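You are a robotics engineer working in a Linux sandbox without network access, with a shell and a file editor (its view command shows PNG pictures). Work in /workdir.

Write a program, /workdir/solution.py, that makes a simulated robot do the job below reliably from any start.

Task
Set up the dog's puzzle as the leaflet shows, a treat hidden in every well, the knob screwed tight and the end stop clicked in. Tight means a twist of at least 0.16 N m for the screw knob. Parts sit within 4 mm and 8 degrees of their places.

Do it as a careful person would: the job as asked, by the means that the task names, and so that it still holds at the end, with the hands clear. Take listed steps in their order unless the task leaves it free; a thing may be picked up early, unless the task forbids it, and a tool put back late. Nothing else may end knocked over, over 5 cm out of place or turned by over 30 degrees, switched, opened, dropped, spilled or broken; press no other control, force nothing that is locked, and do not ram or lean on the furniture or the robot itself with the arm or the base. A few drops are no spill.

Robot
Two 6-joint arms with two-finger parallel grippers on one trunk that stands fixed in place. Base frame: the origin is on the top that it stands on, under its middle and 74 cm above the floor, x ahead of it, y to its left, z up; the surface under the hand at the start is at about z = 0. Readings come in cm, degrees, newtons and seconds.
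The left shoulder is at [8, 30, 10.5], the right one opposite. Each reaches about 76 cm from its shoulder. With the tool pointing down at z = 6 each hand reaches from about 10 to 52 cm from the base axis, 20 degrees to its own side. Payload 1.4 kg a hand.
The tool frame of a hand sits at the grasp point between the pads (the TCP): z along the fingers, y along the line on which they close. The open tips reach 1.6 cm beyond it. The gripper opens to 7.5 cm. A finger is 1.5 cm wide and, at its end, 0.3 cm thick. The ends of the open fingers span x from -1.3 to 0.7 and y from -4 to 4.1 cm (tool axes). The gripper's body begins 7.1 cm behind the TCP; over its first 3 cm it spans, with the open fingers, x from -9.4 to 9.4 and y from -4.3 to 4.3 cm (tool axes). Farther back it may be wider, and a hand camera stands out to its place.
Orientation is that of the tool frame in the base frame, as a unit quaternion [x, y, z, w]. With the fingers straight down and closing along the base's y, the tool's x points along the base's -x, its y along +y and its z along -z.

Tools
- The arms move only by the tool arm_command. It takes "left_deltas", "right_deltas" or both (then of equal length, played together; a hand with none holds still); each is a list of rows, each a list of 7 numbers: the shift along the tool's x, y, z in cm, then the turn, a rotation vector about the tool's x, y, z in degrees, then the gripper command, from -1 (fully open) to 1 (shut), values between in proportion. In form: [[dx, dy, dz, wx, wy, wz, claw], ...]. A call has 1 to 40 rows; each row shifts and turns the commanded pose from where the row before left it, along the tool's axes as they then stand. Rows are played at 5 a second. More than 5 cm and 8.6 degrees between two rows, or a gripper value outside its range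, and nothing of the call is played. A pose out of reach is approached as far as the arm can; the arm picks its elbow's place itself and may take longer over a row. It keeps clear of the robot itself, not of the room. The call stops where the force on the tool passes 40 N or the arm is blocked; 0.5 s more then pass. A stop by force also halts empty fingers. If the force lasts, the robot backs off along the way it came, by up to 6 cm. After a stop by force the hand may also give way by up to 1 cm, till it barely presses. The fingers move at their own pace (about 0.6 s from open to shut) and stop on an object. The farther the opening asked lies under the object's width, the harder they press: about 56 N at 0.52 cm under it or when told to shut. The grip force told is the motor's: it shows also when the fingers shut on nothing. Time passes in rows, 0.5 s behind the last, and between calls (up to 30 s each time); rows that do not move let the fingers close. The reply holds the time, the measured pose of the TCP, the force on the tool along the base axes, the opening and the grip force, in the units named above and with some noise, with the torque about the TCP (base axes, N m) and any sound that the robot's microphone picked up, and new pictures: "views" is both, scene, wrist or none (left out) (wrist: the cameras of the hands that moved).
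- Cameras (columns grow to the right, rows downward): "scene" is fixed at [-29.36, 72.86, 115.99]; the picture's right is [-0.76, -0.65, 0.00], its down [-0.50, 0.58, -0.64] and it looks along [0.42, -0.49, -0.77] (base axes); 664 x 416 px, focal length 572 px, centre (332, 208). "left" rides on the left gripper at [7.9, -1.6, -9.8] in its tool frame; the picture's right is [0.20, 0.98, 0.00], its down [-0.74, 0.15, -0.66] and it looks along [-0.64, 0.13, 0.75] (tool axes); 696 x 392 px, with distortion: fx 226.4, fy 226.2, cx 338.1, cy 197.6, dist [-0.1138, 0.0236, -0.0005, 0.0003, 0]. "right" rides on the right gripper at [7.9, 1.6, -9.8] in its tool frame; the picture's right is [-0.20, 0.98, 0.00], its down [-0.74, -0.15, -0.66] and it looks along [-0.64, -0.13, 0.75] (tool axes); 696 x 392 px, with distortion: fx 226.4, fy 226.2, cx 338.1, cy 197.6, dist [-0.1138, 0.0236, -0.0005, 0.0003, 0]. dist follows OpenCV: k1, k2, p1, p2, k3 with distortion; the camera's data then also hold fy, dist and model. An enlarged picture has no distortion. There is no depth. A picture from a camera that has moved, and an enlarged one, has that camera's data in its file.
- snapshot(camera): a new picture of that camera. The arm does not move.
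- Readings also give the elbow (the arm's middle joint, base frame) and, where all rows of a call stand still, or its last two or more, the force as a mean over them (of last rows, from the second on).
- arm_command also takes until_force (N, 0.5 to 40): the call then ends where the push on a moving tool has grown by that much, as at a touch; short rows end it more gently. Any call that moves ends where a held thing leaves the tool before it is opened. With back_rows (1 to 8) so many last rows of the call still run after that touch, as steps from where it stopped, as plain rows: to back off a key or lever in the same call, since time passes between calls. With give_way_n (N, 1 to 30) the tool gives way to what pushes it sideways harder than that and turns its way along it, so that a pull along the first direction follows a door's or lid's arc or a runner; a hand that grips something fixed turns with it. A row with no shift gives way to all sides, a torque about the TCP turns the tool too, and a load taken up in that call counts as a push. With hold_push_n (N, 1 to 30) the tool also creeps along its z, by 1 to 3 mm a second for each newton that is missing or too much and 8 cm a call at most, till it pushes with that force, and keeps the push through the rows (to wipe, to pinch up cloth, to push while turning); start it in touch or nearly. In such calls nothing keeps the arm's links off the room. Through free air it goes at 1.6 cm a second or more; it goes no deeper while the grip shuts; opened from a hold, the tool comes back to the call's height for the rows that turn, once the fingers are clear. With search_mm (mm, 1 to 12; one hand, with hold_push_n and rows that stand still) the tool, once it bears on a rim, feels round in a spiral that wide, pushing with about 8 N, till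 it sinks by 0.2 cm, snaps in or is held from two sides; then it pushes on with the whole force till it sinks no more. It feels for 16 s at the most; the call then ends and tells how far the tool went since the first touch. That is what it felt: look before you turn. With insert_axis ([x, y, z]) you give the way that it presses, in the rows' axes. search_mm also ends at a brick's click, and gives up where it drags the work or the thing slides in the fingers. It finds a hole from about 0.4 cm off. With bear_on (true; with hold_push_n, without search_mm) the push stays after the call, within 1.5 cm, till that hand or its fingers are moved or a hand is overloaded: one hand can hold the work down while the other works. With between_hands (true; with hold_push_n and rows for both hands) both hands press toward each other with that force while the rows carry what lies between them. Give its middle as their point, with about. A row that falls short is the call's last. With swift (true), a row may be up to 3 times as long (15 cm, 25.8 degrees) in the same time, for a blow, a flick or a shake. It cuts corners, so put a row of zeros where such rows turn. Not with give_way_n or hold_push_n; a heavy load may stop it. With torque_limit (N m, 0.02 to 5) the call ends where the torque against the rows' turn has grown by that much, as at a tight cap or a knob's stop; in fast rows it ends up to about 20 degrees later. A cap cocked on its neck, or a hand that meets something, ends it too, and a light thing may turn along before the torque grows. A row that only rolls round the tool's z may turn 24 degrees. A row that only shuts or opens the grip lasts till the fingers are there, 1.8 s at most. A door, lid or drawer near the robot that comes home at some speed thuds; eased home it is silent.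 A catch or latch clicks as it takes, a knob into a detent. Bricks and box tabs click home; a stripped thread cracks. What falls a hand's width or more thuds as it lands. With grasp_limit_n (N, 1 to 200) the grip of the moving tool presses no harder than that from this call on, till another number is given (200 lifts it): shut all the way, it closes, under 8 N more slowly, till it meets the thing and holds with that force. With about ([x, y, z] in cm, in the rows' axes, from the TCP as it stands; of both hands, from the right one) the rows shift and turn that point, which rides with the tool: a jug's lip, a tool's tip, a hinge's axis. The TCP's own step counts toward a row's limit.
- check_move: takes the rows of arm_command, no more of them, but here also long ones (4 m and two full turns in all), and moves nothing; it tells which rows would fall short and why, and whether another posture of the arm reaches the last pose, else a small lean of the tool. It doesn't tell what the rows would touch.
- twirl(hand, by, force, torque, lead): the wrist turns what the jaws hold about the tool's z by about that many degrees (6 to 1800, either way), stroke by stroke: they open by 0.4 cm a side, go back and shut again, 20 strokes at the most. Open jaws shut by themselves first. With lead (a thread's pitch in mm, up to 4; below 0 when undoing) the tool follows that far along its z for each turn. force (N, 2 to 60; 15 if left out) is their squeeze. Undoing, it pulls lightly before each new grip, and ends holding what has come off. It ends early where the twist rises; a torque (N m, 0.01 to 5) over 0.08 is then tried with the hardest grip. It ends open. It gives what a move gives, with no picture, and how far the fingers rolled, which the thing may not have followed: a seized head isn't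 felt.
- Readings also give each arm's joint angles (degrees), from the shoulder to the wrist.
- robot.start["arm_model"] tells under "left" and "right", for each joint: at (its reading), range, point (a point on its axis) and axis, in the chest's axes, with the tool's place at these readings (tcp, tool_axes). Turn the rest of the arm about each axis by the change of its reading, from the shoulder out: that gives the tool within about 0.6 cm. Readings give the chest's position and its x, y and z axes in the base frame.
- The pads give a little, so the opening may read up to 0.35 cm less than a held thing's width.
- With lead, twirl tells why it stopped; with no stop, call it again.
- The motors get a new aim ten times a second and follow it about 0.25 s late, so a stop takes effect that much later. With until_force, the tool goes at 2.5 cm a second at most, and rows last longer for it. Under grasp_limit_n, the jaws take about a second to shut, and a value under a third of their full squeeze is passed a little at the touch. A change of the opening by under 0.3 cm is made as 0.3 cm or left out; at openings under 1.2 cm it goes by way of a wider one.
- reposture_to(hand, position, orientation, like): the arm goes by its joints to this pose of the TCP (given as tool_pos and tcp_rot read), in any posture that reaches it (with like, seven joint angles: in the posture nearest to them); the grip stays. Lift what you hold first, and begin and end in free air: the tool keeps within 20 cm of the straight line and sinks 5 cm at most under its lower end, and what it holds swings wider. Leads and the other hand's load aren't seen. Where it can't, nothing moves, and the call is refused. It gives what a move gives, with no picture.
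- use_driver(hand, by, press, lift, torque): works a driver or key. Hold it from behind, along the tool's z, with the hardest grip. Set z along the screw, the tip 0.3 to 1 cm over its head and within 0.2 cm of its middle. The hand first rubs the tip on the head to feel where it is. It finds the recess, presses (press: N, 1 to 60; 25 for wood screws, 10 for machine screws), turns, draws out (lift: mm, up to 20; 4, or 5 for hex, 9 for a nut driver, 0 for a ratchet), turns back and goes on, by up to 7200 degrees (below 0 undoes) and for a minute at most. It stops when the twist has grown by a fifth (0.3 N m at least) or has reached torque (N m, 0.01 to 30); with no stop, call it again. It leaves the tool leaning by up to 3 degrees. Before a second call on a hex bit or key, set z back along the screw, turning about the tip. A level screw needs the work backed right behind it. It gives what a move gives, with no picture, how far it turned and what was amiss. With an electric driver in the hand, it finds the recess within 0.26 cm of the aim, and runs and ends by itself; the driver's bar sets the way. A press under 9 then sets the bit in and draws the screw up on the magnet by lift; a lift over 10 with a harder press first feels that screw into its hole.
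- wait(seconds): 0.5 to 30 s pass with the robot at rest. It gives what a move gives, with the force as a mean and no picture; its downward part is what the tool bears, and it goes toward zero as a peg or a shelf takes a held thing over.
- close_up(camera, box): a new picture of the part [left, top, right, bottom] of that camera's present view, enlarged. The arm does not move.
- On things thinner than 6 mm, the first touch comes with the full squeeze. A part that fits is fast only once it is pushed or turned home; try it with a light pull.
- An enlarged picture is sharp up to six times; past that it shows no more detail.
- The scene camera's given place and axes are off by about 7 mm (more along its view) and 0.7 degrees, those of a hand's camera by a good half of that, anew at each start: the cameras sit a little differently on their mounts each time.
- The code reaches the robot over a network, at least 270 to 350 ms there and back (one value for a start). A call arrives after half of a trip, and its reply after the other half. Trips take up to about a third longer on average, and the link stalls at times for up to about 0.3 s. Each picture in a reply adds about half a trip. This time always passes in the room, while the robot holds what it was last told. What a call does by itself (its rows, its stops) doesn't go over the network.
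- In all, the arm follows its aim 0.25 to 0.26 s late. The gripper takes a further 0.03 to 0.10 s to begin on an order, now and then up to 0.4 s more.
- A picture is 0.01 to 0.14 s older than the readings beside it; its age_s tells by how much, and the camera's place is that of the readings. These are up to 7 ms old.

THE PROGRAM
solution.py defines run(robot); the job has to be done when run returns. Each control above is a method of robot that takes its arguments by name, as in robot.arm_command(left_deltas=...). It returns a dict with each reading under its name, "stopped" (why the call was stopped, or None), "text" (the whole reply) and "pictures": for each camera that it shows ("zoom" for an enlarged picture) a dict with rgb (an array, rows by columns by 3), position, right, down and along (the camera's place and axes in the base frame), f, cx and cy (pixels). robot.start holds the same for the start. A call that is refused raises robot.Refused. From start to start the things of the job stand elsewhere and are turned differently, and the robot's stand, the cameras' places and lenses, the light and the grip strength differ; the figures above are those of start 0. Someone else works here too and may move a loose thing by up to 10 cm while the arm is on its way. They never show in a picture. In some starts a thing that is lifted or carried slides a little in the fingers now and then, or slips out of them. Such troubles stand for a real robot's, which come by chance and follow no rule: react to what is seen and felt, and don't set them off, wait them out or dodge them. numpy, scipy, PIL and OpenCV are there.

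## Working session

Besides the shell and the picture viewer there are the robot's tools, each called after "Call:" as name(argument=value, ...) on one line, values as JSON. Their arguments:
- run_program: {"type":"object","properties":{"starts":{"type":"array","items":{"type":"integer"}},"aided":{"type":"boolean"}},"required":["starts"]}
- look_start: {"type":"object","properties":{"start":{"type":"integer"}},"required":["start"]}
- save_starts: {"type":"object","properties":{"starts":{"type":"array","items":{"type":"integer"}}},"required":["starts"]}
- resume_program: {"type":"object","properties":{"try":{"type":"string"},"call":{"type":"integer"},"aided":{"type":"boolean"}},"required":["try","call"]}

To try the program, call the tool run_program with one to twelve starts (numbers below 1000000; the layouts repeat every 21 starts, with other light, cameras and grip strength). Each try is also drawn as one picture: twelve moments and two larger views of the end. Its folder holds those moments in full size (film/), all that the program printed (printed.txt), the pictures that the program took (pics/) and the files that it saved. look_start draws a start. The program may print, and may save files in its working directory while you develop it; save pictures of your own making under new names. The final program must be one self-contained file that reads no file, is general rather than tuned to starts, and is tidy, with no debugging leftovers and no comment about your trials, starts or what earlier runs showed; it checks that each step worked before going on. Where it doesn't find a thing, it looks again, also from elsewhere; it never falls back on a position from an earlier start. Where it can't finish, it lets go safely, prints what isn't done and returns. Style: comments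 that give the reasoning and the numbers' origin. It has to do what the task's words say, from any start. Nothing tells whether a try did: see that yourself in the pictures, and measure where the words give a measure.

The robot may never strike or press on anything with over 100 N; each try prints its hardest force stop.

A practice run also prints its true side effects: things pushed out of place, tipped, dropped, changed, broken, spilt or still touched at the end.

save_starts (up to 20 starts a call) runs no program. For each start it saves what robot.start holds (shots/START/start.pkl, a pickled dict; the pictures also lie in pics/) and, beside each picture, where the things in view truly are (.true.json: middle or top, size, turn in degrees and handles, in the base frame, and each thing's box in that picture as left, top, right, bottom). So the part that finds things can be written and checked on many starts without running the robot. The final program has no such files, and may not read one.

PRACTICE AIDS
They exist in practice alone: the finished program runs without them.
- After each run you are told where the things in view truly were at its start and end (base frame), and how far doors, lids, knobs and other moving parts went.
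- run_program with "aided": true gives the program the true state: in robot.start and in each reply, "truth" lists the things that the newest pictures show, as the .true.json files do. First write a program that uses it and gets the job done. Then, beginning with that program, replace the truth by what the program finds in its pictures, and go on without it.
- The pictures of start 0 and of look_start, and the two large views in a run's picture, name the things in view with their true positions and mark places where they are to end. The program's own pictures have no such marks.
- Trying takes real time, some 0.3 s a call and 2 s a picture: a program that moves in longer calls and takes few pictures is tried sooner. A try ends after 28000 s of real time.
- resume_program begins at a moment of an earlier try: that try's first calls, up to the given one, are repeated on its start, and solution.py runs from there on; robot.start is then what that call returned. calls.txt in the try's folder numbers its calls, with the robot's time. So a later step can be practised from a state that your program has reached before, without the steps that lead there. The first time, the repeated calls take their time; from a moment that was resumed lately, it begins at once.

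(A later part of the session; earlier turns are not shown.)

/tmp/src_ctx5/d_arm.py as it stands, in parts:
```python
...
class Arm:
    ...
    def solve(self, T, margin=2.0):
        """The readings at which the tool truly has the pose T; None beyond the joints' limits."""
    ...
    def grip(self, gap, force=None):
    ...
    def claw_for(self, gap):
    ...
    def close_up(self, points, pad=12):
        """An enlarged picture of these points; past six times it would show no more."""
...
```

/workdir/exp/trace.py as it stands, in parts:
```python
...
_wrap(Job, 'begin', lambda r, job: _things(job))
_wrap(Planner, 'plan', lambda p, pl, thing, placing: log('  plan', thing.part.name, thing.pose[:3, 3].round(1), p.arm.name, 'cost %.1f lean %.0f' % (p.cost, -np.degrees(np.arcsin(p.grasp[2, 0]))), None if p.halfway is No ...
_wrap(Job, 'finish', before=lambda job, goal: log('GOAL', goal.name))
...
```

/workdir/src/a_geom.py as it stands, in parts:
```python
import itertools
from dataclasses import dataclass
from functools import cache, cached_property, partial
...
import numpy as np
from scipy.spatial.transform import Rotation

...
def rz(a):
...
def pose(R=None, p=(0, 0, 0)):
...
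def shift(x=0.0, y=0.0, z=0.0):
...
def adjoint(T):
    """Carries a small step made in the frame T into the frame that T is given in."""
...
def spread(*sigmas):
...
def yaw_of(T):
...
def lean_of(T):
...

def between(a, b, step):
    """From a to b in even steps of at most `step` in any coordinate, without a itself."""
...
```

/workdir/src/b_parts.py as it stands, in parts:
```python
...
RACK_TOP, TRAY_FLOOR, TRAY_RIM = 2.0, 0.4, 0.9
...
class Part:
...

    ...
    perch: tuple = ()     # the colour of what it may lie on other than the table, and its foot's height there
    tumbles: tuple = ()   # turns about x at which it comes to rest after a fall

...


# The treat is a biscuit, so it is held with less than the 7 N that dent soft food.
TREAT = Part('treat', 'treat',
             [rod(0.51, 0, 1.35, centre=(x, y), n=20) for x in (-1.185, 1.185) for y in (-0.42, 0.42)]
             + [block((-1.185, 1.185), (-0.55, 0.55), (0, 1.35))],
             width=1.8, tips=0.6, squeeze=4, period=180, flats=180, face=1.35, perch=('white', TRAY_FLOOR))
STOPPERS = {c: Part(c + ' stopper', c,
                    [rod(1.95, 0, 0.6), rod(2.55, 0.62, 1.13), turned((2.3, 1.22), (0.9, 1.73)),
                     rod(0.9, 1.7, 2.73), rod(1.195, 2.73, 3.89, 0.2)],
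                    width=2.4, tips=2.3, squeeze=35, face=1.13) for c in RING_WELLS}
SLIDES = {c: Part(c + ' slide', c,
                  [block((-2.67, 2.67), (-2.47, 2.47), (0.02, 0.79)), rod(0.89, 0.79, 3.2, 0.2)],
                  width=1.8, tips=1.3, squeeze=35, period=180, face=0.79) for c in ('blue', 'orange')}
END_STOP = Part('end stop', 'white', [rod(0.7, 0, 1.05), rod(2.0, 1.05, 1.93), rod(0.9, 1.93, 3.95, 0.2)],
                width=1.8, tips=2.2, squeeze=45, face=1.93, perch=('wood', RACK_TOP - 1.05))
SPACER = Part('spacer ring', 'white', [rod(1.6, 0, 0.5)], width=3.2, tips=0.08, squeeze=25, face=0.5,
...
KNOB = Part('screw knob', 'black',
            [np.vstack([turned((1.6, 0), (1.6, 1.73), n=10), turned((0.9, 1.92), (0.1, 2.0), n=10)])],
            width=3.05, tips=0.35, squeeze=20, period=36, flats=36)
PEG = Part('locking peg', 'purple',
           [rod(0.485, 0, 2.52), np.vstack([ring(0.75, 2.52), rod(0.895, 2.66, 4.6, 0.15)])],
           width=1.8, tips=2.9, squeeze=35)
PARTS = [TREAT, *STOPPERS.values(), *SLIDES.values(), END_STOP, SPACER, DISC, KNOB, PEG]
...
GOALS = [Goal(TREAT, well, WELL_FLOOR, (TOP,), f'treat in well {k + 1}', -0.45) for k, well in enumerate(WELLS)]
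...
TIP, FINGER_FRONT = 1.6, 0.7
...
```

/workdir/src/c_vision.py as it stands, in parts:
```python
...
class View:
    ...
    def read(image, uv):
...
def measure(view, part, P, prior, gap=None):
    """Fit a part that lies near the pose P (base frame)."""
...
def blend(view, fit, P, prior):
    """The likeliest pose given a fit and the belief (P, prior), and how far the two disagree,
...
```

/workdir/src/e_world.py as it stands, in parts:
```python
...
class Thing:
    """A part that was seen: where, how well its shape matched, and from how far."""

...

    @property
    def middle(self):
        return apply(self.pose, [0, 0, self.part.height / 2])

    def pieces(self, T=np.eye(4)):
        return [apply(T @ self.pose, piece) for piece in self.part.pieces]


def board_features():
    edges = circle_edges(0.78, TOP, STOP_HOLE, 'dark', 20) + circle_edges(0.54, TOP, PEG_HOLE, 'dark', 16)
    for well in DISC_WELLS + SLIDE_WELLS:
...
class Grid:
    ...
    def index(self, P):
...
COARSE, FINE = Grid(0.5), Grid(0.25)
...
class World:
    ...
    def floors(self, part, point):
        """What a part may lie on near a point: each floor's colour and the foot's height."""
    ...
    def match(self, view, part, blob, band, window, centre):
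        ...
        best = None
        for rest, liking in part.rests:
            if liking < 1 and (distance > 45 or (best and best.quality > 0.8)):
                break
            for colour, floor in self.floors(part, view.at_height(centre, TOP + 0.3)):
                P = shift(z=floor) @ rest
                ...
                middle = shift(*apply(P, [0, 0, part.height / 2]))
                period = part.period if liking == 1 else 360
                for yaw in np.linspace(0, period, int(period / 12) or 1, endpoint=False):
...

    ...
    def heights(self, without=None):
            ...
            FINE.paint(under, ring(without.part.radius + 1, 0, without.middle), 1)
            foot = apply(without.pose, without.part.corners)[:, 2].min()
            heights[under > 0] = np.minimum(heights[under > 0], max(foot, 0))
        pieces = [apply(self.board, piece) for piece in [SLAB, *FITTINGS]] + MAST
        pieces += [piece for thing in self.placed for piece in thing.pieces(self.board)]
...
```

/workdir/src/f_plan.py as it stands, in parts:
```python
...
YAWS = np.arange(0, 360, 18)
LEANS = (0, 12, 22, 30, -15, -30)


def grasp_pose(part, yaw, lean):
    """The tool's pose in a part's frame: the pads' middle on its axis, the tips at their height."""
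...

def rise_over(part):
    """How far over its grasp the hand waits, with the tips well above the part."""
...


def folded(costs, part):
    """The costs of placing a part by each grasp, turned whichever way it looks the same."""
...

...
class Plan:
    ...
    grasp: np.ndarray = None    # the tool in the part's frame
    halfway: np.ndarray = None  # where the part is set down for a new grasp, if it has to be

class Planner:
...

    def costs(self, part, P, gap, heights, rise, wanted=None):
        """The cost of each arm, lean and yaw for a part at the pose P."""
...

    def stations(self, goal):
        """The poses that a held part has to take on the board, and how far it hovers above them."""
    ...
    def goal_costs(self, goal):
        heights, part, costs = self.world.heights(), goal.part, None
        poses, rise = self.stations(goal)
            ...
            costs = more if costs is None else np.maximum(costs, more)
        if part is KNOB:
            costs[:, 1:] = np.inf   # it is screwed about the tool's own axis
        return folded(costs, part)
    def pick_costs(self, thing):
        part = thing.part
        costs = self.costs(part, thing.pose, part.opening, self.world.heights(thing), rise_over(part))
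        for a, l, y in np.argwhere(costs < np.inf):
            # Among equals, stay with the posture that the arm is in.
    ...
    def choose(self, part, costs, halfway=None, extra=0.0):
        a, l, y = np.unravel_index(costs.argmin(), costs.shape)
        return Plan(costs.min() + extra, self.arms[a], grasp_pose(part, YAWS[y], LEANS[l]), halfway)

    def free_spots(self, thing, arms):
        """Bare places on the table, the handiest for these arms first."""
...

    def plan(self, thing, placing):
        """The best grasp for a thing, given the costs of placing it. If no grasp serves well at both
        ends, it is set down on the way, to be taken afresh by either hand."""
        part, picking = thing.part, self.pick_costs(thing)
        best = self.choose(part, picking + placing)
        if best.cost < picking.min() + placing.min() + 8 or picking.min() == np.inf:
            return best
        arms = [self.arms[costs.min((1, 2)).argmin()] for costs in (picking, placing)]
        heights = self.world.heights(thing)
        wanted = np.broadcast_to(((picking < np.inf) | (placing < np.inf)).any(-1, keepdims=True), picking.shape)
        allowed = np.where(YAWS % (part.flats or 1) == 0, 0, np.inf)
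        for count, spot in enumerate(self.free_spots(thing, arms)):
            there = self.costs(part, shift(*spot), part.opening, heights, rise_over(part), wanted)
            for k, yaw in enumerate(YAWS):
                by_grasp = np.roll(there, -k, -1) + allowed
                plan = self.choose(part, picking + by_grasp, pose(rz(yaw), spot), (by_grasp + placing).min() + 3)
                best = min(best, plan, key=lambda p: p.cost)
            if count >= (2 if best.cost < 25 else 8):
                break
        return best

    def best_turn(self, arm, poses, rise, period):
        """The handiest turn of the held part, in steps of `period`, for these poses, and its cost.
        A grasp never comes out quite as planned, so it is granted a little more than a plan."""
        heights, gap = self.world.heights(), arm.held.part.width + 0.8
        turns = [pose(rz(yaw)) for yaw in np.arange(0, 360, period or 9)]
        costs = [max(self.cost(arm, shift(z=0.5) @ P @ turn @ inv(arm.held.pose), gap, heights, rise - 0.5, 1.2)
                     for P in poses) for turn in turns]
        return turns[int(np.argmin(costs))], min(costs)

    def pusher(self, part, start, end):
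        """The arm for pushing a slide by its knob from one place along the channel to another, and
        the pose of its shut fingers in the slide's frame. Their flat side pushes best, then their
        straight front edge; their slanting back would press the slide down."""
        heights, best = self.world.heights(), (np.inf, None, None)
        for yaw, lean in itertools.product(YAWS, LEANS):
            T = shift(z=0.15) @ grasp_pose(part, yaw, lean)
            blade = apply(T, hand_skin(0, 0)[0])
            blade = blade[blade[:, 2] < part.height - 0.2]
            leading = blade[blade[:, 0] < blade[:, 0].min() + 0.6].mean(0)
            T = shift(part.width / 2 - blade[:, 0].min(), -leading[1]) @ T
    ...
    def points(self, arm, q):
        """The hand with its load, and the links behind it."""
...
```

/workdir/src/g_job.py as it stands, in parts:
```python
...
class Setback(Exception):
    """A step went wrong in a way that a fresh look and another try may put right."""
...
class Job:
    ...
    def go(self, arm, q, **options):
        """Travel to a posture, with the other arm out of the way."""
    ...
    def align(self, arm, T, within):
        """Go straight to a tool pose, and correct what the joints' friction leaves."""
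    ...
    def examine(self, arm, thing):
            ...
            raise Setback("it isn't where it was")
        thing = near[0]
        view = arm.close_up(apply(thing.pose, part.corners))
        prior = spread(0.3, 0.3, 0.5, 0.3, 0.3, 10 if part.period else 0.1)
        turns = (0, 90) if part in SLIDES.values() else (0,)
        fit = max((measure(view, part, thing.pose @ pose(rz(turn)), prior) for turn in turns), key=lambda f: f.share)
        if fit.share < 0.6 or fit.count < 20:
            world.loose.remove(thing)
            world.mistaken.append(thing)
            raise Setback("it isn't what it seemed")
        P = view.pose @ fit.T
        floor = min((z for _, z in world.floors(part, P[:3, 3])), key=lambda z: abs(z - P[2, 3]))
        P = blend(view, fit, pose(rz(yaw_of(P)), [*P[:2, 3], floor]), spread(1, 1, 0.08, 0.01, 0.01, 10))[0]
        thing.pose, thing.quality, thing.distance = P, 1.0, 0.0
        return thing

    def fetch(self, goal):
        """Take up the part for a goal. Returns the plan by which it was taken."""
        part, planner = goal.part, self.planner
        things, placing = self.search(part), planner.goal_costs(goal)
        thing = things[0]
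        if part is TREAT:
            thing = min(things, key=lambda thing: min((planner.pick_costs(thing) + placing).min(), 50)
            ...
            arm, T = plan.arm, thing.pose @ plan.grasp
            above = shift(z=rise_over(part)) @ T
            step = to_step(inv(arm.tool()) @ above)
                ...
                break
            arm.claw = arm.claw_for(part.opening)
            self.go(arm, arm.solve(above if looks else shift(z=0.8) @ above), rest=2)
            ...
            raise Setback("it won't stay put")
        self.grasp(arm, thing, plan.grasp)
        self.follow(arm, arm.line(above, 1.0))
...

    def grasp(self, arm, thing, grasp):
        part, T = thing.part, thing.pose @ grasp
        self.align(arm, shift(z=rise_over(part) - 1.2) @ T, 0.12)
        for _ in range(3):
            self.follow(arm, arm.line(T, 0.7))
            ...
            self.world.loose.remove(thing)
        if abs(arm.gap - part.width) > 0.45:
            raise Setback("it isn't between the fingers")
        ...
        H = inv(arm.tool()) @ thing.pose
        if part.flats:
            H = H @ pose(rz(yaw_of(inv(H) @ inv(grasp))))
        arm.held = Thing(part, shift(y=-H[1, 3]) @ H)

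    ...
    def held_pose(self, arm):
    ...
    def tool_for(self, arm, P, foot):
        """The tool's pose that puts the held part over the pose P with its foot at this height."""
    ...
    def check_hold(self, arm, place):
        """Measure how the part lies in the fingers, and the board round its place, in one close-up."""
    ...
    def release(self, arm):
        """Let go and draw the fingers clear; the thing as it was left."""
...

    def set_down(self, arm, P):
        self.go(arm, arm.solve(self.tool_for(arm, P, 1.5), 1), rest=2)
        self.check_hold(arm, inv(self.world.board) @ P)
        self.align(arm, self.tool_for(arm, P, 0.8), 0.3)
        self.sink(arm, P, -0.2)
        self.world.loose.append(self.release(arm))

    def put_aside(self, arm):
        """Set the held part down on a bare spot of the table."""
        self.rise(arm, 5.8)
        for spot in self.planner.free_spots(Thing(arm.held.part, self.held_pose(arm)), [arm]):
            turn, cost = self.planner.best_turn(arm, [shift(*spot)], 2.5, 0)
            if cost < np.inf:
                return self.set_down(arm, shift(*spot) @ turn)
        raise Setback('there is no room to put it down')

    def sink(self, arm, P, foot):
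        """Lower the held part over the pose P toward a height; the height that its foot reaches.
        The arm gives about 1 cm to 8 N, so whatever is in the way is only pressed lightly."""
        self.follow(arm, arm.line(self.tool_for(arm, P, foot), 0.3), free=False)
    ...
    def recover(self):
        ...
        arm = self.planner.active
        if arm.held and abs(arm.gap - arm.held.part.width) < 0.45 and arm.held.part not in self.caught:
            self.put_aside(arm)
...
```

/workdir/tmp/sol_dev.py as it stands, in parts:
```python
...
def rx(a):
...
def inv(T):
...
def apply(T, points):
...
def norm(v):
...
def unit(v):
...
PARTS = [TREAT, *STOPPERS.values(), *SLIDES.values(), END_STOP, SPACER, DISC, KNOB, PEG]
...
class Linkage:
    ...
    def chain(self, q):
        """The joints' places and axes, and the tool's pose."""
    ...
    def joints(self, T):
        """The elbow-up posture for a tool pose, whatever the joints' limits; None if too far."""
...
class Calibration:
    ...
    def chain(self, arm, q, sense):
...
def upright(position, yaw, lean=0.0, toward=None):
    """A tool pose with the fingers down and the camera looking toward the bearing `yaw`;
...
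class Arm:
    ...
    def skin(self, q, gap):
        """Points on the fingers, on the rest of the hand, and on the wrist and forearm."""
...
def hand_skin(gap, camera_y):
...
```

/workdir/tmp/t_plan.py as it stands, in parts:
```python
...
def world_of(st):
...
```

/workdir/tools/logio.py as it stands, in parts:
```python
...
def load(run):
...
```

Call:
run_program(starts=[13], aided=true)

```text
start 13: the program ran to its end; ended at 157 s after 505 calls; force stops 0; side effects: none; picture: runs/014_start13/film.png
truly, at the start (base frame, cm): dog puzzle board middle [23.0, -1.6, 3.9], turned -84.0 degrees; bone shaped treat middle [15.4, -34.2, 1.1], turned 7.0 degrees; bone shaped treat middle [16.1, -39.0, 1.1], turned 13.0 degrees; bone shaped treat middle [16.9, -43.8, 1.1], turned 5.0 degrees; bone shaped treat middle [17.7, -48.7, 1.1], turned 1.0 degrees; bone shaped treat middle [20.7, -33.3, 1.1], turned 17.0 degrees; bone shaped treat middle [21.5, -38.2, 1.1], turned 10.0 degrees; bone shaped treat middle [22.2, -43.0, 1.1], turned 12.0 degrees; bone shaped treat middle [23.0, -47.8, 1.1], turned 10.0 degrees; red stopper middle [41.5, -20.8, 2.0], turned -9.0 degrees; yellow stopper middle [40.0, -13.5, 2.0], turned -97.0 degrees; blue slide middle [42.4, 30.0, 1.6], turned -93.0 degrees; orange slide middle [42.1, 20.1, 1.6], turned -10.0 degrees; spacer ring middle [44.3, -6.2, 2.3], turned -85.0 degrees; puzzle disc middle [23.6, 34.8, 1.4], turned 173.0 degrees; locking peg middle [54.6, 24.5, 2.3], turned -124.0 degrees
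truly, at the end (base frame, cm): dog puzzle board middle [23.0, -1.6, 3.9], turned -84.0 degrees; bone shaped treat middle [15.4, -34.2, 1.1], turned 7.0 degrees; bone shaped treat middle [16.1, -39.0, 1.1], turned 13.0 degrees; bone shaped treat middle [16.9, -43.8, 1.1], turned 5.0 degrees; bone shaped treat middle [17.7, -48.7, 1.1], turned 1.0 degrees; bone shaped treat middle [20.7, -33.3, 1.1], turned 17.0 degrees; bone shaped treat middle [21.5, -38.2, 1.1], turned 10.0 degrees; bone shaped treat middle [22.2, -43.0, 1.1], turned 12.0 degrees; bone shaped treat middle [23.0, -47.8, 1.1], turned 10.0 degrees; red stopper middle [41.5, -20.8, 2.0], turned -9.0 degrees; green stopper middle [39.5, -40.6, 2.0], turned 111.0 degrees; yellow stopper middle [40.0, -13.5, 2.0], turned -97.0 degrees; blue slide middle [42.4, 30.0, 1.6], turned -93.0 degrees; orange slide middle [42.1, 20.1, 1.6], turned -10.0 degrees; spacer ring middle [44.3, -6.2, 2.3], turned -85.0 degrees; puzzle disc middle [23.6, 34.8, 1.4], turned 173.0 degrees
h the tool turned by [-11.0, 11.0, 0.0] degrees about the base axes)", 'truth': [{'name': 'dog puzzle board', 'centre': [23.0, -1.6, 3.9], 'size': [38.0, 20.0, 7.9], 'yaw': -84.0, 'tilt': 0, 'foot_top_z': [0.0, 7.9]}, {'name': 'bone shaped treat', 'centre': [15.4, -34.2, 1.1], 'size': [3.4, 1.9, 1.4], 'yaw': 7.0, 'tilt': 0, 'foot_top_z': [0.4, 1.8]}, {'name': 'bone shaped treat', 'centre': [16.1, -39.0, 1.1], 'size': [3.4, 1.9, 1.4], 'yaw': 13.0, 'tilt': 0, 'foot_top_z': [0.4, 1.8]}, {'name': 'bone shaped treat', 'centre': [16.9, -43.8, 1.1], 'size': [3.4, 1.9, 1.4], 'yaw': 5.0, 'tilt': 0, 'foot_top_z': [0.4, 1.8]}, {'name': 'bone shaped treat', 'centre': [17.7, -48.7, 1.1], 'size': [3.4, 1.9, 1.4], 'yaw': 1.0, 'tilt': 0, 'foot_top_z': [0.4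, 1.8]}, {'name': 'bone shaped treat', 'centre': [20.7, -33.3, 1.1], 'size': [3.4, 1.9, 1.4], 'yaw': 17.0, 'tilt': 0, 'foot_top_z': [0.4, 1.8]}, {'name': 'bone shaped treat', 'centre': [21.5, -38.2, 1.1], 'size': [3.4, 1.9, 1.4], 'yaw': 10.0, 'tilt': 0, 'foot_top_z': [0.4, 1.8]}, {'name': 'bone shaped treat', 'centre': [22.2, -43.0, 1.1], 'size': [3.4, 1.9, 1.4], 'yaw': 12.0, 'tilt': 0, 'foot_top_z': [0.4, 1.8]}, {'name': 'bone shaped treat', 'centre': [23.0, -47.8, 1.1], 'size': [3.4, 1.9, 1.4], 'yaw': 10.0, 'tilt': 0, 'foot_top_z': [0.4, 1.8]}, {'name': 'red stopper', 'centre': [41.5, -20.8, 2.0], 'size': [5.1, 5.1, 3.9], 'yaw': -9.0, 'tilt': 0, 'foot_top_z': [0.0, 3.9]}, {'name': 'yellow stopper', 'centre': [40.0, -13.5, 2.0], 'size': [5.1, 5.1, 3.9], 'yaw': -97.0, 'tilt': 0, 'foot_top_z': [0.0, 3.9]}, {'name': 'blue slide', 'centre': [42.4, 30.0, 1.6], 'size': [5.4, 5.0, 3.2], 'yaw': -93.0, 'tilt': 0, 'foot_top_z': [0.0, 3.2]}, {'name': 'orange slide', 'centre': [42.1, 20.1, 1.6], 'size': [5.4, 5.0, 3.2], 'yaw': -10.0, 'tilt': 0, 'foot_top_z': [0.0, 3.2]}, {'name': 'spacer ring', 'centre': [44.3, -6.2, 2.3], 'size': [3.2, 3.0, 0.5], 'yaw': -85.0, 'tilt': 0, 'foot_top_z': [2.0, 2.5]}, {'name': 'puzzle disc', 'centre': [23.6, 34.8, 1.4], 'size': [15.2, 15.2, 2.8], 'yaw': 173.0, 'tilt': 0, 'foot_top_z': [0.0, 2.8]}, {'name': 'locking peg', 'centre': [54.6, 24.5, 2.3], 'size': [1.8, 1.8, 4.6], 'yaw': -124.0, 'tilt': 0, 'foot_top_z': [0.0, 4.6]}], 'pictures': {}}
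(0, 0, 2.6, 16.0, "right hand would fall short: row 2 (row 2: the arm would meet the robot's body; short by 0.4 cm and 0.0 degrees; no clear posture reaches the last pose from here; it does with the tool turned by [-15.0, 0.0, 0.0] degrees about the base axes)")
```

```bash
cd /workdir && cat > tmp/t11.py <<'EOF'
import sys; sys.path[:0]=['/workdir/tmp','/workdir/tools']
from t_plan import *
import re
W,arms,tr=world_of(13); a=arms[1]; W.calibration.x[3:]=0
for roll,lean,z,r,why in pickle.load(open('runs/014_start13/guard.pkl','rb')):
    if z>3 and roll not in (0,75,-75): continue
    T=upright([a.link.base[0]+r,a.link.base[1],z],roll,lean); q=a.link.joints(T)
    tips,body,links=a.skin(q,3.6); P=np.vstack([tips,body]); d=norm(P[:,:2]-a.link.base[:2]); pl=a.link.chain(q)[0]
    u=unit(pl[2]-pl[1]); t=np.clip((P-pl[1])@u,0,norm(pl[2]-pl[1])); dd=norm(P-pl[1]-t[:,None]*u)
    print(roll,lean,z,'r %.1f'%r,q.round().astype(int),'axis %.1f'%d.min(),'arm %.1f'%dd.min(),apply(inv(T),P[dd.argmin()]).round(),why[43:75])
EOF
python3 tmp/t11.py | sed 's/ \+/ /g'
```

```text
0 0 2.6 r 16.0 [ 0 -11 137 53 0 0] axis 6.7 arm 4.9 [ 9. 0. -10.] the arm would meet the robot's b
0 0 7 r 13.6 [ 0 -20 133 66 0 0] axis 4.3 arm 4.3 [ 9. 0. -10.] the arm would meet the robot's b
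0 -15 2.6 r 13.0 [ 0 -1 134 62 0 0] axis 6.5 arm 4.6 [ 9. 0. -10.] the arm would meet the robot's b
0 -15 7 r 10.2 [ 0 -12 132 74 0 0] axis 3.8 arm 3.5 [ 9. 0. -10.] the arm would meet the robot's b
0 -30 2.6 r 9.9 [ 0 8 133 69 0 0] axis 6.8 arm 3.9 [ 9. 0. -10.] the arm would meet the robot's b
0 -30 7 r 21.0 [ 0 25 99 86 0 0] axis 17.9 arm 10.2 [ 9. 0. -10.] 1: joint 4 at its end (1 is at t
0 22 2.6 r 20.1 [ 0 -24 146 35 0 0] axis 6.9 arm 4.9 [ 9. 0. -12.] the arm would meet the robot's b
0 22 7 r 19.1 [ 0 -29 139 48 0 0] axis 5.9 arm 5.2 [ 9. 0. -10.] the arm would meet the robot's b
25 0 2.6 r 15.8 [ 5 -12 138 54 0 -20] axis 6.5 arm 5.0 [ 9. 2. -10.] the arm would meet the robot's b
25 -15 2.6 r 13.4 [ 10 -2 134 62 4 -15] axis 6.6 arm 4.8 [ 9. 2. -10.] the arm would meet the robot's b
25 -30 2.6 r 10.4 [ 13 8 133 68 6 -10] axis 6.6 arm 3.8 [ 9. 2. -10.] the arm would meet the robot's b
25 22 2.6 r 19.1 [ -3 -25 147 39 -10 -26] axis 7.0 arm 5.3 [ 9. 2. -12.] the arm would meet the robot's b
-25 0 2.6 r 11.1 [ -7 -24 146 58 0 18] axis 4.9 arm 4.5 [ 9. 0. -10.] the arm would meet the robot's b
-25 -15 2.6 r 8.5 [-13 -13 144 64 -3 12] axis 3.9 arm 3.5 [ 9. 0. -10.] the arm would meet the robot's b
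-25 -30 2.6 r 7.4 [-16 2 140 68 -5 8] axis 4.8 arm 3.2 [ 9. 0. -10.] the arm would meet the robot's b
-25 22 2.6 r 13.9 [ 4 -41 154 48 11 28] axis 6.0 arm 5.0 [ 7. 0. -11.] the arm would meet the robot's b
50 0 2.6 r 11.1 [ 14 -26 148 59 0 -36] axis 6.2 arm 5.4 [ 1. 5. -7.] the arm would meet the robot's b
50 -15 2.6 r 11.2 [ 21 -10 142 62 7 -28] axis 6.3 arm 5.7 [ 9. 2. -10.] the arm would meet the robot's b
50 -30 2.6 r 10.5 [ 27 5 137 66 11 -20] axis 6.8 arm 4.9 [ 9. 2. -10.] the arm would meet the robot's b
50 22 2.6 r 11.5 [ -9 -44 154 59 -19 -57] axis 5.1 arm 3.2 [ 1. 5. -9.] the arm would meet the robot's b
-50 0 2.6 r 10.1 [-15 -29 149 60 0 35] axis 6.3 arm 4.5 [ 1. -5. -7.] the arm would meet the robot's b
-50 -15 2.6 r 8.0 [-26 -18 147 64 -6 23] axis 5.7 arm 4.4 [ 1. -5. -7.] the arm would meet the robot's b
-50 -30 2.6 r 6.1 [-34 -3 145 67 -8 14] axis 3.6 arm 4.3 [ 8. 0. -10.] the arm would meet the robot's b
-50 22 2.6 r 11.9 [ 9 -43 153 58 19 57] axis 5.5 arm 3.5 [ 1. -5. -9.] the arm would meet the robot's b
75 0 2.6 r 10.9 [ 20 -31 150 61 0 -55] axis 6.0 arm 4.3 [ 1. 5. -7.] the arm would meet the robot's b
75 0 7 r 10.4 [ 20 -34 141 73 0 -55] axis 5.5 arm 4.6 [ 1. 4. -5.] the arm would meet the robot's b
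75 -15 2.6 r 10.0 [ 34 -19 148 63 10 -40] axis 6.0 arm 4.2 [ 1. 5. -7.] the arm would meet the robot's b
75 -15 7 r 9.8 [ 35 -24 140 75 10 -39] axis 5.8 arm 4.6 [ 1. 4. -5.] the arm would meet the robot's b
75 -30 2.6 r 8.9 [ 44 -4 146 65 15 -27] axis 6.0 arm 4.5 [ 1. 5. -7.] the arm would meet the robot's b
75 -30 7 r 8.9 [ 44 -10 139 78 15 -27] axis 6.0 arm 4.3 [ 1. 4. -4.] the arm would meet the robot's b
75 22 2.6 r 11.2 [-11 -38 151 65 -22 -86] axis 6.1 arm 4.3 [ 1. 5. -9.] the arm would meet the robot's b
75 22 7 r 11.1 [-11 -39 142 76 -22 -86] axis 6.0 arm 4.6 [ 1. 4. -6.] the arm would meet the robot's b
-75 0 2.6 r 11.0 [-19 -31 150 61 0 56] axis 6.1 arm 4.4 [ 1. -5. -7.] the arm would meet the robot's b
-75 0 7 r 10.5 [-20 -34 141 73 0 55] axis 5.6 arm 4.7 [ 1. -4. -5.] the arm would meet the robot's b
-75 -15 2.6 r 10.0 [-34 -19 148 63 -10 40] axis 6.0 arm 4.2 [ 1. -5. -7.] the arm would meet the robot's b
-75 -15 7 r 9.9 [-34 -23 140 75 -10 40] axis 5.9 arm 4.7 [ 1. -4. -5.] the arm would meet the robot's b
-75 -30 2.6 r 8.5 [-45 -5 146 65 -14 26] axis 5.7 arm 4.2 [ 1. -5. -7.] the arm would meet the robot's b
-75 -30 7 r 9.1 [-44 -10 139 77 -15 28] axis 6.3 arm 4.5 [ 1. -4. -4.] the arm would meet the robot's b
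-75 22 2.6 r 11.5 [ 11 -37 151 64 22 85] axis 6.3 arm 4.4 [-0. -5. -9.] the arm would meet the robot's b
-75 22 7 r 11.0 [ 11 -39 142 76 22 86] axis 5.8 arm 4.4 [ 1. -5. -6.] the arm would meet the robot's b
100 0 2.6 r 11.4 [ 22 -35 151 64 0 -78] axis 6.4 arm 4.5 [-3. 5. -8.] the arm would meet the robot's b
100 -15 2.6 r 10.9 [ 42 -27 152 63 13 -57] axis 5.9 arm 4.4 [-2. 5. -9.] the arm would meet the robot's b
100 -30 2.6 r 10.4 [ 55 -11 151 63 21 -41] axis 5.5 arm 4.1 [ 1. 5. -9.] the arm would meet the robot's b
100 22 2.6 r 11.5 [ -10 -30 149 70 -21 -112] axis 6.5 arm 4.7 [-5. 5. -7.] the arm would meet the robot's b
-100 0 2.6 r 11.6 [-22 -34 151 63 0 78] axis 6.6 arm 4.7 [-3. -5. -8.] the arm would meet the robot's b
-100 -15 2.6 r 11.2 [-41 -26 152 62 -13 58] axis 6.3 arm 4.7 [-0. -5. -9.] the arm would meet the robot's b
-100 -30 2.6 r 10.8 [-54 -11 150 62 -21 42] axis 5.8 arm 4.4 [ 1. -5. -9.] the arm would meet the robot's b
-100 22 2.6 r 11.4 [ 10 -31 149 70 21 112] axis 6.4 arm 4.6 [-5. -5. -7.] the arm would meet the robot's b
```

```bash
cd /workdir && cat > tmp/t12.py <<'EOF'
import sys; sys.path[:0]=['/workdir/tmp','/workdir/tools']
from dev import *
from scipy.spatial import ConvexHull
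for p in PARTS:
    g=np.random.default_rng(0).uniform(p.corners.min(0),p.corners.max(0),(60000,3))
    m=np.any([(g@ConvexHull(c).equations[:,:3].T+ConvexHull(c).equations[:,3]).max(1)<0 for c in p.pieces],0)
    com=g[m].mean(0); a=np.arange(-2,183); h=np.array([-((p.corners-com)@rx(k)[2]).min() for k in a])
    mins=[(int(a[i]),round(h[i],2)) for i in range(1,len(a)-1) if h[i]<h[i-1] and h[i]<=h[i+1]]; maxs=[(int(a[i]),round(h[i],2)) for i in range(1,len(a)-1) if h[i]>h[i-1] and h[i]>=h[i+1]]
    print(p.name,'com %.2f'%com[2],'rests',mins,'humps',maxs)
tips,body=hand_skin(3.6,1.6)
for lean in range(-50,51,5):
    T=upright((0,0,0),0,lean); print(lean,'%.1f'%(apply(T,body)[:,2].min()-apply(T,tips)[:,2].min()),'tips under pad %.2f'%(apply(T,[-.1,0,.9])[2]-apply(T,tips)[:,2].min()),end='; ')
EOF
python3 tmp/t12.py | sed 's/np.float64//g'
```

```text
treat com 0.67 rests [(0, (0.67)), (90, (0.93)), (180, (0.68))] humps [(54, (1.15)), (126, (1.15))]
red stopper com 1.35 rests [(0, (1.35)), (117, (2.17)), (180, (2.54))] humps [(74, (2.65)), (157, (2.74))]
green stopper com 1.35 rests [(0, (1.35)), (117, (2.17)), (180, (2.54))] humps [(74, (2.65)), (157, (2.74))]
yellow stopper com 1.35 rests [(0, (1.35)), (117, (2.17)), (180, (2.54))] humps [(74, (2.65)), (157, (2.74))]
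blue slide com 0.76 rests [(0, (0.74)), (90, (2.47)), (125, (2.05)), (180, (2.44))] humps [(73, (2.57)), (91, (2.47)), (162, (2.54))]
orange slide com 0.76 rests [(0, (0.74)), (90, (2.47)), (125, (2.05)), (180, (2.44))] humps [(73, (2.57)), (91, (2.47)), (162, (2.54))]
end stop com 1.81 rests [(0, (1.81)), (39, (1.85)), (90, (2.0)), (120, (1.79)), (180, (2.14))] humps [(21, (1.94)), (69, (2.14)), (93, (2.0)), (159, (2.26))]
spacer ring com 0.25 rests [(0, (0.25)), (90, (1.59)), (180, (0.25))] humps [(81, (1.61)), (99, (1.61))]
disc com 0.59 rests [(0, (0.59)), (90, (7.56)), (180, (2.21))] humps [(86, (7.58)), (93, (7.57))]
screw knob com 0.93 rests [(0, (0.93)), (90, (1.51)), (174, (1.07)), (180, (1.07))] humps [(58, (1.78)), (118, (1.71)), (175, (1.07))]
locking peg com 2.95 rests [(0, (2.95)), (90, (0.89)), (180, (1.65))] humps [(9, (2.99)), (153, (1.82))]
-50 -2.1 tips under pad 0.82; -45 -1.2 tips under pad 0.70; -40 -0.2 tips under pad 0.72; -35 0.9 tips under pad 0.74; -30 1.9 tips under pad 0.75; -25 2.9 tips under pad 0.76; -20 3.9 tips under pad 0.76; -15 4.9 tips under pad 0.75; -10 5.8 tips under pad 0.74; -5 6.7 tips under pad 0.72; 0 7.5 tips under pad 0.70; 5 7.5 tips under pad 0.77; 10 7.4 tips under pad 0.83; 15 7.2 tips under pad 0.88; 20 7.0 tips under pad 0.93; 25 6.7 tips under pad 0.97; 30 5.7 tips under pad 1.01; 35 4.5 tips under pad 1.03; 40 3.3 tips under pad 1.05; 45 2.1 tips under pad 1.06; 50 0.8 tips under pad 1.06; 
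```

```bash
cd /workdir && python3 - <<'EOF'
def sub(path, a, b, n=1):
    s=open(path).read(); assert s.count(a)>=1, (path,a); assert n!=1 or s.count(a)==1,(path,a,s.count(a)); open(path,'w').write(s.replace(a,b))
def cut(path, a, b, new):
    s=open(path).read(); i=s.index(a); j=s.index(b,i); open(path,'w').write(s[:i]+new+s[j:])
A,B,C,D,E,F,G=['src/'+n for n in('a_geom.py','b_parts.py','c_vision.py','d_arm.py','e_world.py','f_plan.py','g_job.py')]
sub(A,'from scipy.spatial.transform','from scipy.spatial import ConvexHull\nfrom scipy.spatial.transform')
sub(A,'''def between(a, b, step):''','''def inside(points, piece):
    """Which points lie within a convex piece."""
    planes = ConvexHull(piece).equations
    return (points @ planes[:, :3].T + planes[:, 3]).max(1) < 0


def between(a, b, step):''')
cut(B,"    tumbles: tuple = ()","# The treat is a biscuit",'''    tumbles: tuple = ()   # the turns about x at which it can lie after a fall
    rights: float = 0     # let go at this tilt, it falls back on its foot: half of what would tip it
    length: float = 0     # between the pads when they close along x, if that isn't its width

    def __post_init__(self):
        self.corners = np.vstack(self.pieces)
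        self.height = self.corners[:, 2].max()
        self.radius = norm(self.corners[:, :2]).max()

    def resting(self, R):
        """Its pose when it is turned by R and touches the plane z = 0."""
        return pose(R, [0, 0, -(self.corners @ R[2]).min()])


''')
sub(B,'''face=1.35, perch=('white', TRAY_FLOOR))''','''face=1.35, perch=('white', TRAY_FLOOR),
             tumbles=(90,), rights=27, length=3.4)''')
sub(B,'''squeeze=35, face=1.13)''','''squeeze=35, face=1.13, tumbles=(117,), rights=37)''')
sub(B,'''period=180, face=0.79) for c''','''period=180, face=0.79, tumbles=(125,), rights=45)
          for c''')
sub(B,'''perch=('wood', RACK_TOP - 1.05))''','''perch=('wood', RACK_TOP - 1.05),
                tumbles=(39, 120), rights=8)''')
sub(B,'''period=36, flats=36)''','''period=36, flats=36, tumbles=(90,), rights=29)''')
sub(B,'''tips=2.9, squeeze=35)''','''tips=2.9, squeeze=35, tumbles=(90,), rights=3)''')
# world
sub(E,'''    def pieces(self, T=np.eye(4)):''','''    @property
    def fallen(self):
        return lean_of(self.pose) > 15

    @property
    def footing(self):
        """The level frame under it, at the height of what it lies on."""
        return pose(rz(yaw_of(self.pose)), [*self.pose[:2, 3], apply(self.pose, self.part.corners)[:, 2].min()])

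    def pieces(self, T=np.eye(4)):''')
sub(E,'''        for rest, liking in part.rests:
            if liking < 1 and (distance > 45 or (best and best.quality > 0.8)):
                break
''','''        for tilt in (0, *part.tumbles):
            # With so many more poses to choose from, a fallen part has to match better.
            rest, liking = part.resting(rx(tilt)), 0.92 if tilt else 1
            if tilt and (distance > 45 or (best and best.quality > 0.82)):
                break
''')
sub(E,"part.period if liking == 1 else 360","360 if tilt else part.period")
sub(E,'''            foot = apply(without.pose, without.part.corners)[:, 2].min()
            heights[under > 0] = np.minimum(heights[under > 0], max(foot, 0))
''','''            heights[under > 0] = np.minimum(heights[under > 0], max(without.footing[2, 3], 0))
''')
# planner
sub(F,'''LEANS = (0, 12, 22, 30, -15, -30)
''','''LEANS = (0, 12, 22, 30, -15, -30)
SLACK = 1.8   # the fingers open this much wider than what they take
''')
cut(F,'def rise_over(part):','def folded(','''def rise_over(thing, T):
    """How far over the grasp T the hand waits, with the tips well above the thing."""
    return apply(thing.pose, thing.part.corners)[:, 2].max() - apply(T, [0, 0, TIP])[2] + 1.8


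''')
sub(F,'''    halfway: np.ndarray = None''','''    width: float = 0            # between the pads
    halfway: np.ndarray = None''')
sub(F,'''        part = thing.part
        costs = self.costs(part, thing.pose, part.opening, self.world.heights(thing), rise_over(part))
''','''        part = thing.part
        costs = self.costs(part, thing.pose, self.world.heights(thing), wanted=not thing.fallen)
''')
cut(F,'    def costs(self, part, P','    def stations(','''    def costs(self, part, P, heights, rise=None, wanted=True):
        """The cost of each arm, lean and yaw for taking up a part at the pose P or, with a `rise`
        to come down from, for putting it there."""
        costs = np.full((2, len(LEANS), len(YAWS)), np.inf)
        gap, rise = (part.width + 0.8, rise) if rise else (part.width + SLACK, part.height - part.tips + 1.8)
        for a, l, y in np.argwhere(np.broadcast_to(wanted & (YAWS % (part.flats or 1) == 0), costs.shape)):
            T = P @ grasp_pose(part, YAWS[y], LEANS[l])
            costs[a, l, y] = self.cost(self.arms[a], T, gap, heights, rise) + (LEANS[l] / 25) ** 2
        return costs

''')
cut(F,'        heights, part, costs = self.world.heights(), goal.part, None','        if part is KNOB:\n            costs[:, 1:]','''        heights, part, costs = self.world.heights(), goal.part, 0
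        poses, rise = self.stations(goal)
        for P in poses:
            costs = np.maximum(costs, self.costs(part, P, heights, rise, costs < np.inf))
''')
sub(F,"grasp_pose(part, YAWS[y], LEANS[l]), halfway)","grasp_pose(part, YAWS[y], LEANS[l]), part.width, halfway)")
cut(F,'    def plan(self, thing, placing):','    def best_turn(','''    def plan(self, thing, placing):
        """The best grasp for a thing, given the costs of placing it. If no grasp serves well at both
        ends, it is set down on the way, to be taken afresh by either hand."""
        part, picking = thing.part, self.pick_costs(thing)
        if picking.min() == np.inf:
            return self.rescue(thing)
        best = self.choose(part, picking + placing)
        if best.cost < picking.min() + placing.min() + 8:
            return best
        arms = [self.arms[costs.min((1, 2)).argmin()] for costs in (picking, placing)]
        heights = self.world.heights(thing)
        wanted = ((picking < np.inf) | (placing < np.inf)).any(-1, keepdims=True)
        allowed = np.where(YAWS % (part.flats or 1) == 0, 0, np.inf)
        for count, spot in enumerate(self.free_spots(thing, arms)):
            # Each yaw in the room is rated once, as the part's round twin would be.
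            there = self.costs(replace(part, flats=0), shift(*spot), heights, wanted=wanted)
            for k, yaw in enumerate(YAWS):
                by_grasp = np.roll(there, -k, -1) + allowed
                plan = self.choose(part, picking + by_grasp, pose(rz(yaw), spot), (by_grasp + placing).min() + 3)
                best = min(best, plan, key=lambda p: p.cost)
            if count >= (2 if best.cost < 25 else 8):
                break
        return best

    def resting_place(self, arm, thing, grasp, gap, R, spots):
        """The cost and the pose for setting a thing down on one of these spots, tilted by R."""
        heights, rest = self.world.heights(thing), thing.part.resting(R)
        poses = [pose(rz(yaw), spot) @ rest for spot in spots for yaw in YAWS]
        return min(((self.cost(arm, P @ grasp, gap, heights, 2.5, 2), P) for P in poses),
                   key=lambda choice: choice[0], default=(np.inf, None))

    def rescue(self, thing):
        """A plan for a thing that has fallen over or can't be had by a usual grasp. It is taken
        across its x axis, and turned up about that as far as the hand can lean: from 50 degrees
        one way to 40 the other. One that is still lying then is rescued again."""
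        part, heights, best = thing.part, self.world.heights(thing), Plan(np.inf)
        width, now = part.length or part.width, lean_of(thing.pose)
        tips = hand_skin(width + 0.2, 0)[0]
        hold = apply(thing.pose, [0, 0, min(part.tips + 0.7, part.height - 0.6)])
        tilts = [(tilt, 3 * tilt / (part.rights + 1)) for tilt in np.linspace(0, part.rights, 3) if tilt <= now]
        tilts += [(tilt, 30) for tilt in part.tumbles if tilt < now - 20]
        for arm in self.arms:
            spots = list(itertools.islice(self.free_spots(thing, [arm]), 3))
            for side, lean in itertools.product((90, 270), range(-35, 50, 7)):
                T = upright(hold, yaw_of(thing.pose) + side, lean) @ shift(0.1, 0, -0.9)
                T = shift(z=max(thing.footing[2, 3] + 0.25 - apply(T, tips)[:, 2].min(), 0)) @ T
                cost = self.cost(arm, T, width + SLACK, heights, rise_over(thing, T)) + (lean / 35) ** 2
                if cost >= best.cost:
                    continue
                descent = np.vstack([apply(shift(z=z) @ T, tips) for z in (-0.1, 0.5, 1, 2)])
                if any(inside(descent, piece).any() for piece in thing.pieces()):
                    continue
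                grasp = inv(thing.pose) @ T
                for tilt, more in tilts:
                    if cost + more < best.cost and lean_of(pose(rx(tilt)) @ grasp) > 128:
                        placing, P = self.resting_place(arm, thing, grasp, width + 1, rx(tilt), spots)
                        best = min(best, Plan(cost + more + placing, arm, grasp, width, P), key=lambda p: p.cost)
        return best

''')
sub(A,'from dataclasses import dataclass','from dataclasses import dataclass, replace')
sub(F,"heights, gap = self.world.heights(), arm.held.part.width + 0.8","heights, gap = self.world.heights(), arm.gap + 0.8")
# job
cut(G,'        thing = near[0]\n','    def fetch(','''        thing = near[0]
        view = arm.close_up(apply(thing.pose, part.corners))
        rest = inv(thing.footing) @ thing.pose
        A, tilt = adjoint(inv(rest)), 4 if thing.fallen else 0.2
        prior = A @ spread(0.3, 0.3, 0.5, tilt, 0.2, 10 if part.period or thing.fallen else 0.1) @ A.T
        turns = (0, 90) if part in SLIDES.values() else (0,)
        fit = max((measure(view, part, thing.pose @ pose(rz(turn)), prior) for turn in turns), key=lambda f: f.share)
        if fit.share < 0.6 or fit.count < 20:
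            world.loose.remove(thing)
            world.mistaken.append(thing)
            raise Setback("it isn't what it seemed")
        # The floor that it lies on fixes its height better than its size in the picture does.
        P = view.pose @ fit.T
        level = pose(rz(yaw_of(thing.pose if thing.fallen else P)), (P @ inv(rest))[:3, 3])
        above = min((level[2, 3] - z for _, z in world.floors(part, level[:3, 3])), key=abs)
        prior = A @ spread(1, 1, 0.08 if abs(above) < 0.35 else 0.5, tilt, 0.01, 10) @ A.T
        thing.pose = blend(view, fit, shift(z=-above) @ level @ rest, prior)[0]
        thing.quality, thing.distance = 1.0, 0.0
        return thing

''')
sub(G,"above = shift(z=rise_over(part)) @ T","above = shift(z=rise_over(thing, T)) @ T")
sub(G,"arm.claw_for(part.opening)","arm.claw_for(plan.width + SLACK)")
sub(G,"self.grasp(arm, thing, plan.grasp)","self.grasp(thing, plan)")
sub(G,'''    def grasp(self, arm, thing, grasp):
        part, T = thing.part, thing.pose @ grasp
        self.align(arm, shift(z=rise_over(part) - 1.2) @ T, 0.12)
''','''    def grasp(self, thing, plan):
        arm, part, T = plan.arm, thing.part, thing.pose @ plan.grasp
        if arm.gap < plan.width + SLACK - 0.4:
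            arm.grip(plan.width + SLACK)
        self.align(arm, shift(z=rise_over(thing, T) - 1.2) @ T, 0.12)
''')
sub(G,"if abs(arm.gap - part.width) > 0.45:","if abs(arm.gap - plan.width) > 0.45:")
sub(G,'''        if part.flats:
            H = H @ pose(rz(yaw_of(inv(H) @ inv(grasp))))
''','''        if part.flats:
            H = H @ pose(rz(yaw_of(inv(H) @ inv(plan.grasp))))
''')
cut(G,'    def set_down(self, arm, P):','    def sink(','''    def set_down(self, arm, P):
        self.go(arm, arm.solve(self.tool_for(arm, P, P[2, 3] + 1.5), 1), rest=2)
        self.check_hold(arm, inv(self.world.board) @ P)
        self.align(arm, self.tool_for(arm, P, P[2, 3] + 0.8), 0.3)
        self.sink(arm, P, P[2, 3] - 0.2)
        self.world.loose.append(self.release(arm))

    def put_aside(self, arm):
        """Set the held part down on a bare spot of the table, tilted if the hand holds it so."""
        self.rise(arm, 5.8)
        thing = Thing(arm.held.part, self.held_pose(arm))
        R = (inv(thing.footing) @ thing.pose)[:3, :3] if thing.fallen else np.eye(3)
        for spot in self.planner.free_spots(thing, [arm]):
            cost, P = self.planner.resting_place(arm, thing, inv(arm.held.pose), arm.gap + 1, R, [spot])
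            if cost < np.inf:
                return self.set_down(arm, P)
        raise Setback('there is no room to put it down')

''')
sub(G,"if arm.held and abs(arm.gap - arm.held.part.width) < 0.45 and arm.held.part not in self.caught:","if arm.held and arm.gap > 1 and arm.held.part not in self.caught:")
sub(F,'''        if best.cost < picking.min() + placing.min() + 8:
''','''        if best.cost < picking.min() + placing.min() + 8 or placing.min() == np.inf:
''')
T='exp/trace.py'
sub(T,"p.arm.name, 'cost %.1f lean %.0f' % (p.cost, -np.degrees(np.arcsin(p.grasp[2, 0]))), None if p.halfway is None else p.halfway[:2, 3]))","'tilt %.0f' % lean_of(thing.pose), p.arm and (p.arm.name, 'cost %.1f lean %.0f' % (p.cost, -np.degrees(np.arcsin((thing.pose @ p.grasp)[2, 0])))), None if p.halfway is None else (p.halfway[:2, 3], round(lean_of(p.halfway)))))")
EOF
grep -n "opening\|rise_over\|\.rests" src/*.py; cat > tmp/t13.py <<'EOF'
import sys; sys.path[:0]=['/workdir/tmp','/workdir/tools']
from t_plan import *
W,arms,tr=world_of(13); W.bare[:]|=COARSE.points[...,0]<58; P=Planner(W,arms)
def show(t):
    t0=time.time(); p=P.plan(t,P.goal_costs([g for g in GOALS if g.part is t.part][0]))
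    L=lambda T:round(-np.degrees(np.arcsin(T[2,0])))
    return '%s %.0f %d>%d tilt %d %.0fs'%(p.arm.name[0],p.cost,L(t.pose@p.grasp),L(p.halfway@p.grasp),lean_of(p.halfway),time.time()-t0) if p.arm else 'NONE'
t=[t for t in W.loose if t.part is TREAT][0]; W.loose=[t]; print(t.pose[:3,3],show(t))
for part in (TREAT,STOPPERS['red'],SLIDES['blue'],END_STOP,KNOB,PEG):
    for tilt in part.tumbles:
        out=[]
        for xy,yaw in (((35,-35,0),0),((35,-35,0),90),((35,-35,0),180),((35,-35,0),270),((20,-42,0),40),((45,0,0),30),((23,0,3.3),200)):
            t=Thing(part,pose(rz(yaw),xy)@part.resting(rx(tilt))); W.loose=[t]; out.append(show(t))
        print(part.name,tilt,out,flush=True)
EOF
python3 tmp/t13.py
```

```text
src/c_vision.py:315:    """The edges of a part that the hand doesn't hide; `gap` is the opening that holds it."""
src/f_plan.py:22:def rise_over(thing, T):
src/f_plan.py:177:                cost = self.cost(arm, T, width + SLACK, heights, rise_over(thing, T)) + (lean / 35) ** 2
src/g_job.py:209:            above = shift(z=rise_over(thing, T)) @ T
src/g_job.py:226:        self.align(arm, shift(z=rise_over(thing, T) - 1.2) @ T, 0.12)
[ 15.4 -34.2   0.4] r 1 -21>-21 tilt 0 0s
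treat 90 ['r 4 -14>49 tilt 26 1s', 'r 3 -14>49 tilt 26 0s', 'r 4 -14>49 tilt 26 1s', 'r 4 42>-34 tilt 13 1s', 'r 3 -14>49 tilt 26 0s', 'r 5 -14>49 tilt 26 1s', 'l 5 28>-35 tilt 26 1s']
red stopper 117 ['r 6 -35>45 tilt 37 1s', 'NONE', 'NONE', 'r 6 49>-31 tilt 37 0s', 'NONE', 'NONE', 'NONE']
blue slide 125 ['NONE', 'NONE', 'NONE', 'NONE', 'NONE', 'NONE', 'NONE']
end stop 39 ['r 2 -28>11 tilt 0 2s', 'NONE', 'r 2 7>-32 tilt 0 2s', 'r 1 28>-11 tilt 0 1s', 'r 3 -28>11 tilt 0 1s', 'NONE', 'l 1 28>-11 tilt 0 1s']
end stop 120 ['NONE', 'NONE', 'NONE', 'NONE', 'NONE', 'NONE', 'NONE']
screw knob 90 ['r 3 -28>48 tilt 14 1s', 'r 4 -14>47 tilt 29 0s', 'r 4 -28>48 tilt 14 1s', 'r 4 42>-33 tilt 14 1s', 'r 3 -28>48 tilt 14 0s', 'NONE', 'l 5 42>-33 tilt 14 1s']
locking peg 90 ['NONE', 'NONE', 'NONE', 'r 4 42>-48 tilt 0 1s', 'NONE', 'NONE', 'NONE']
```

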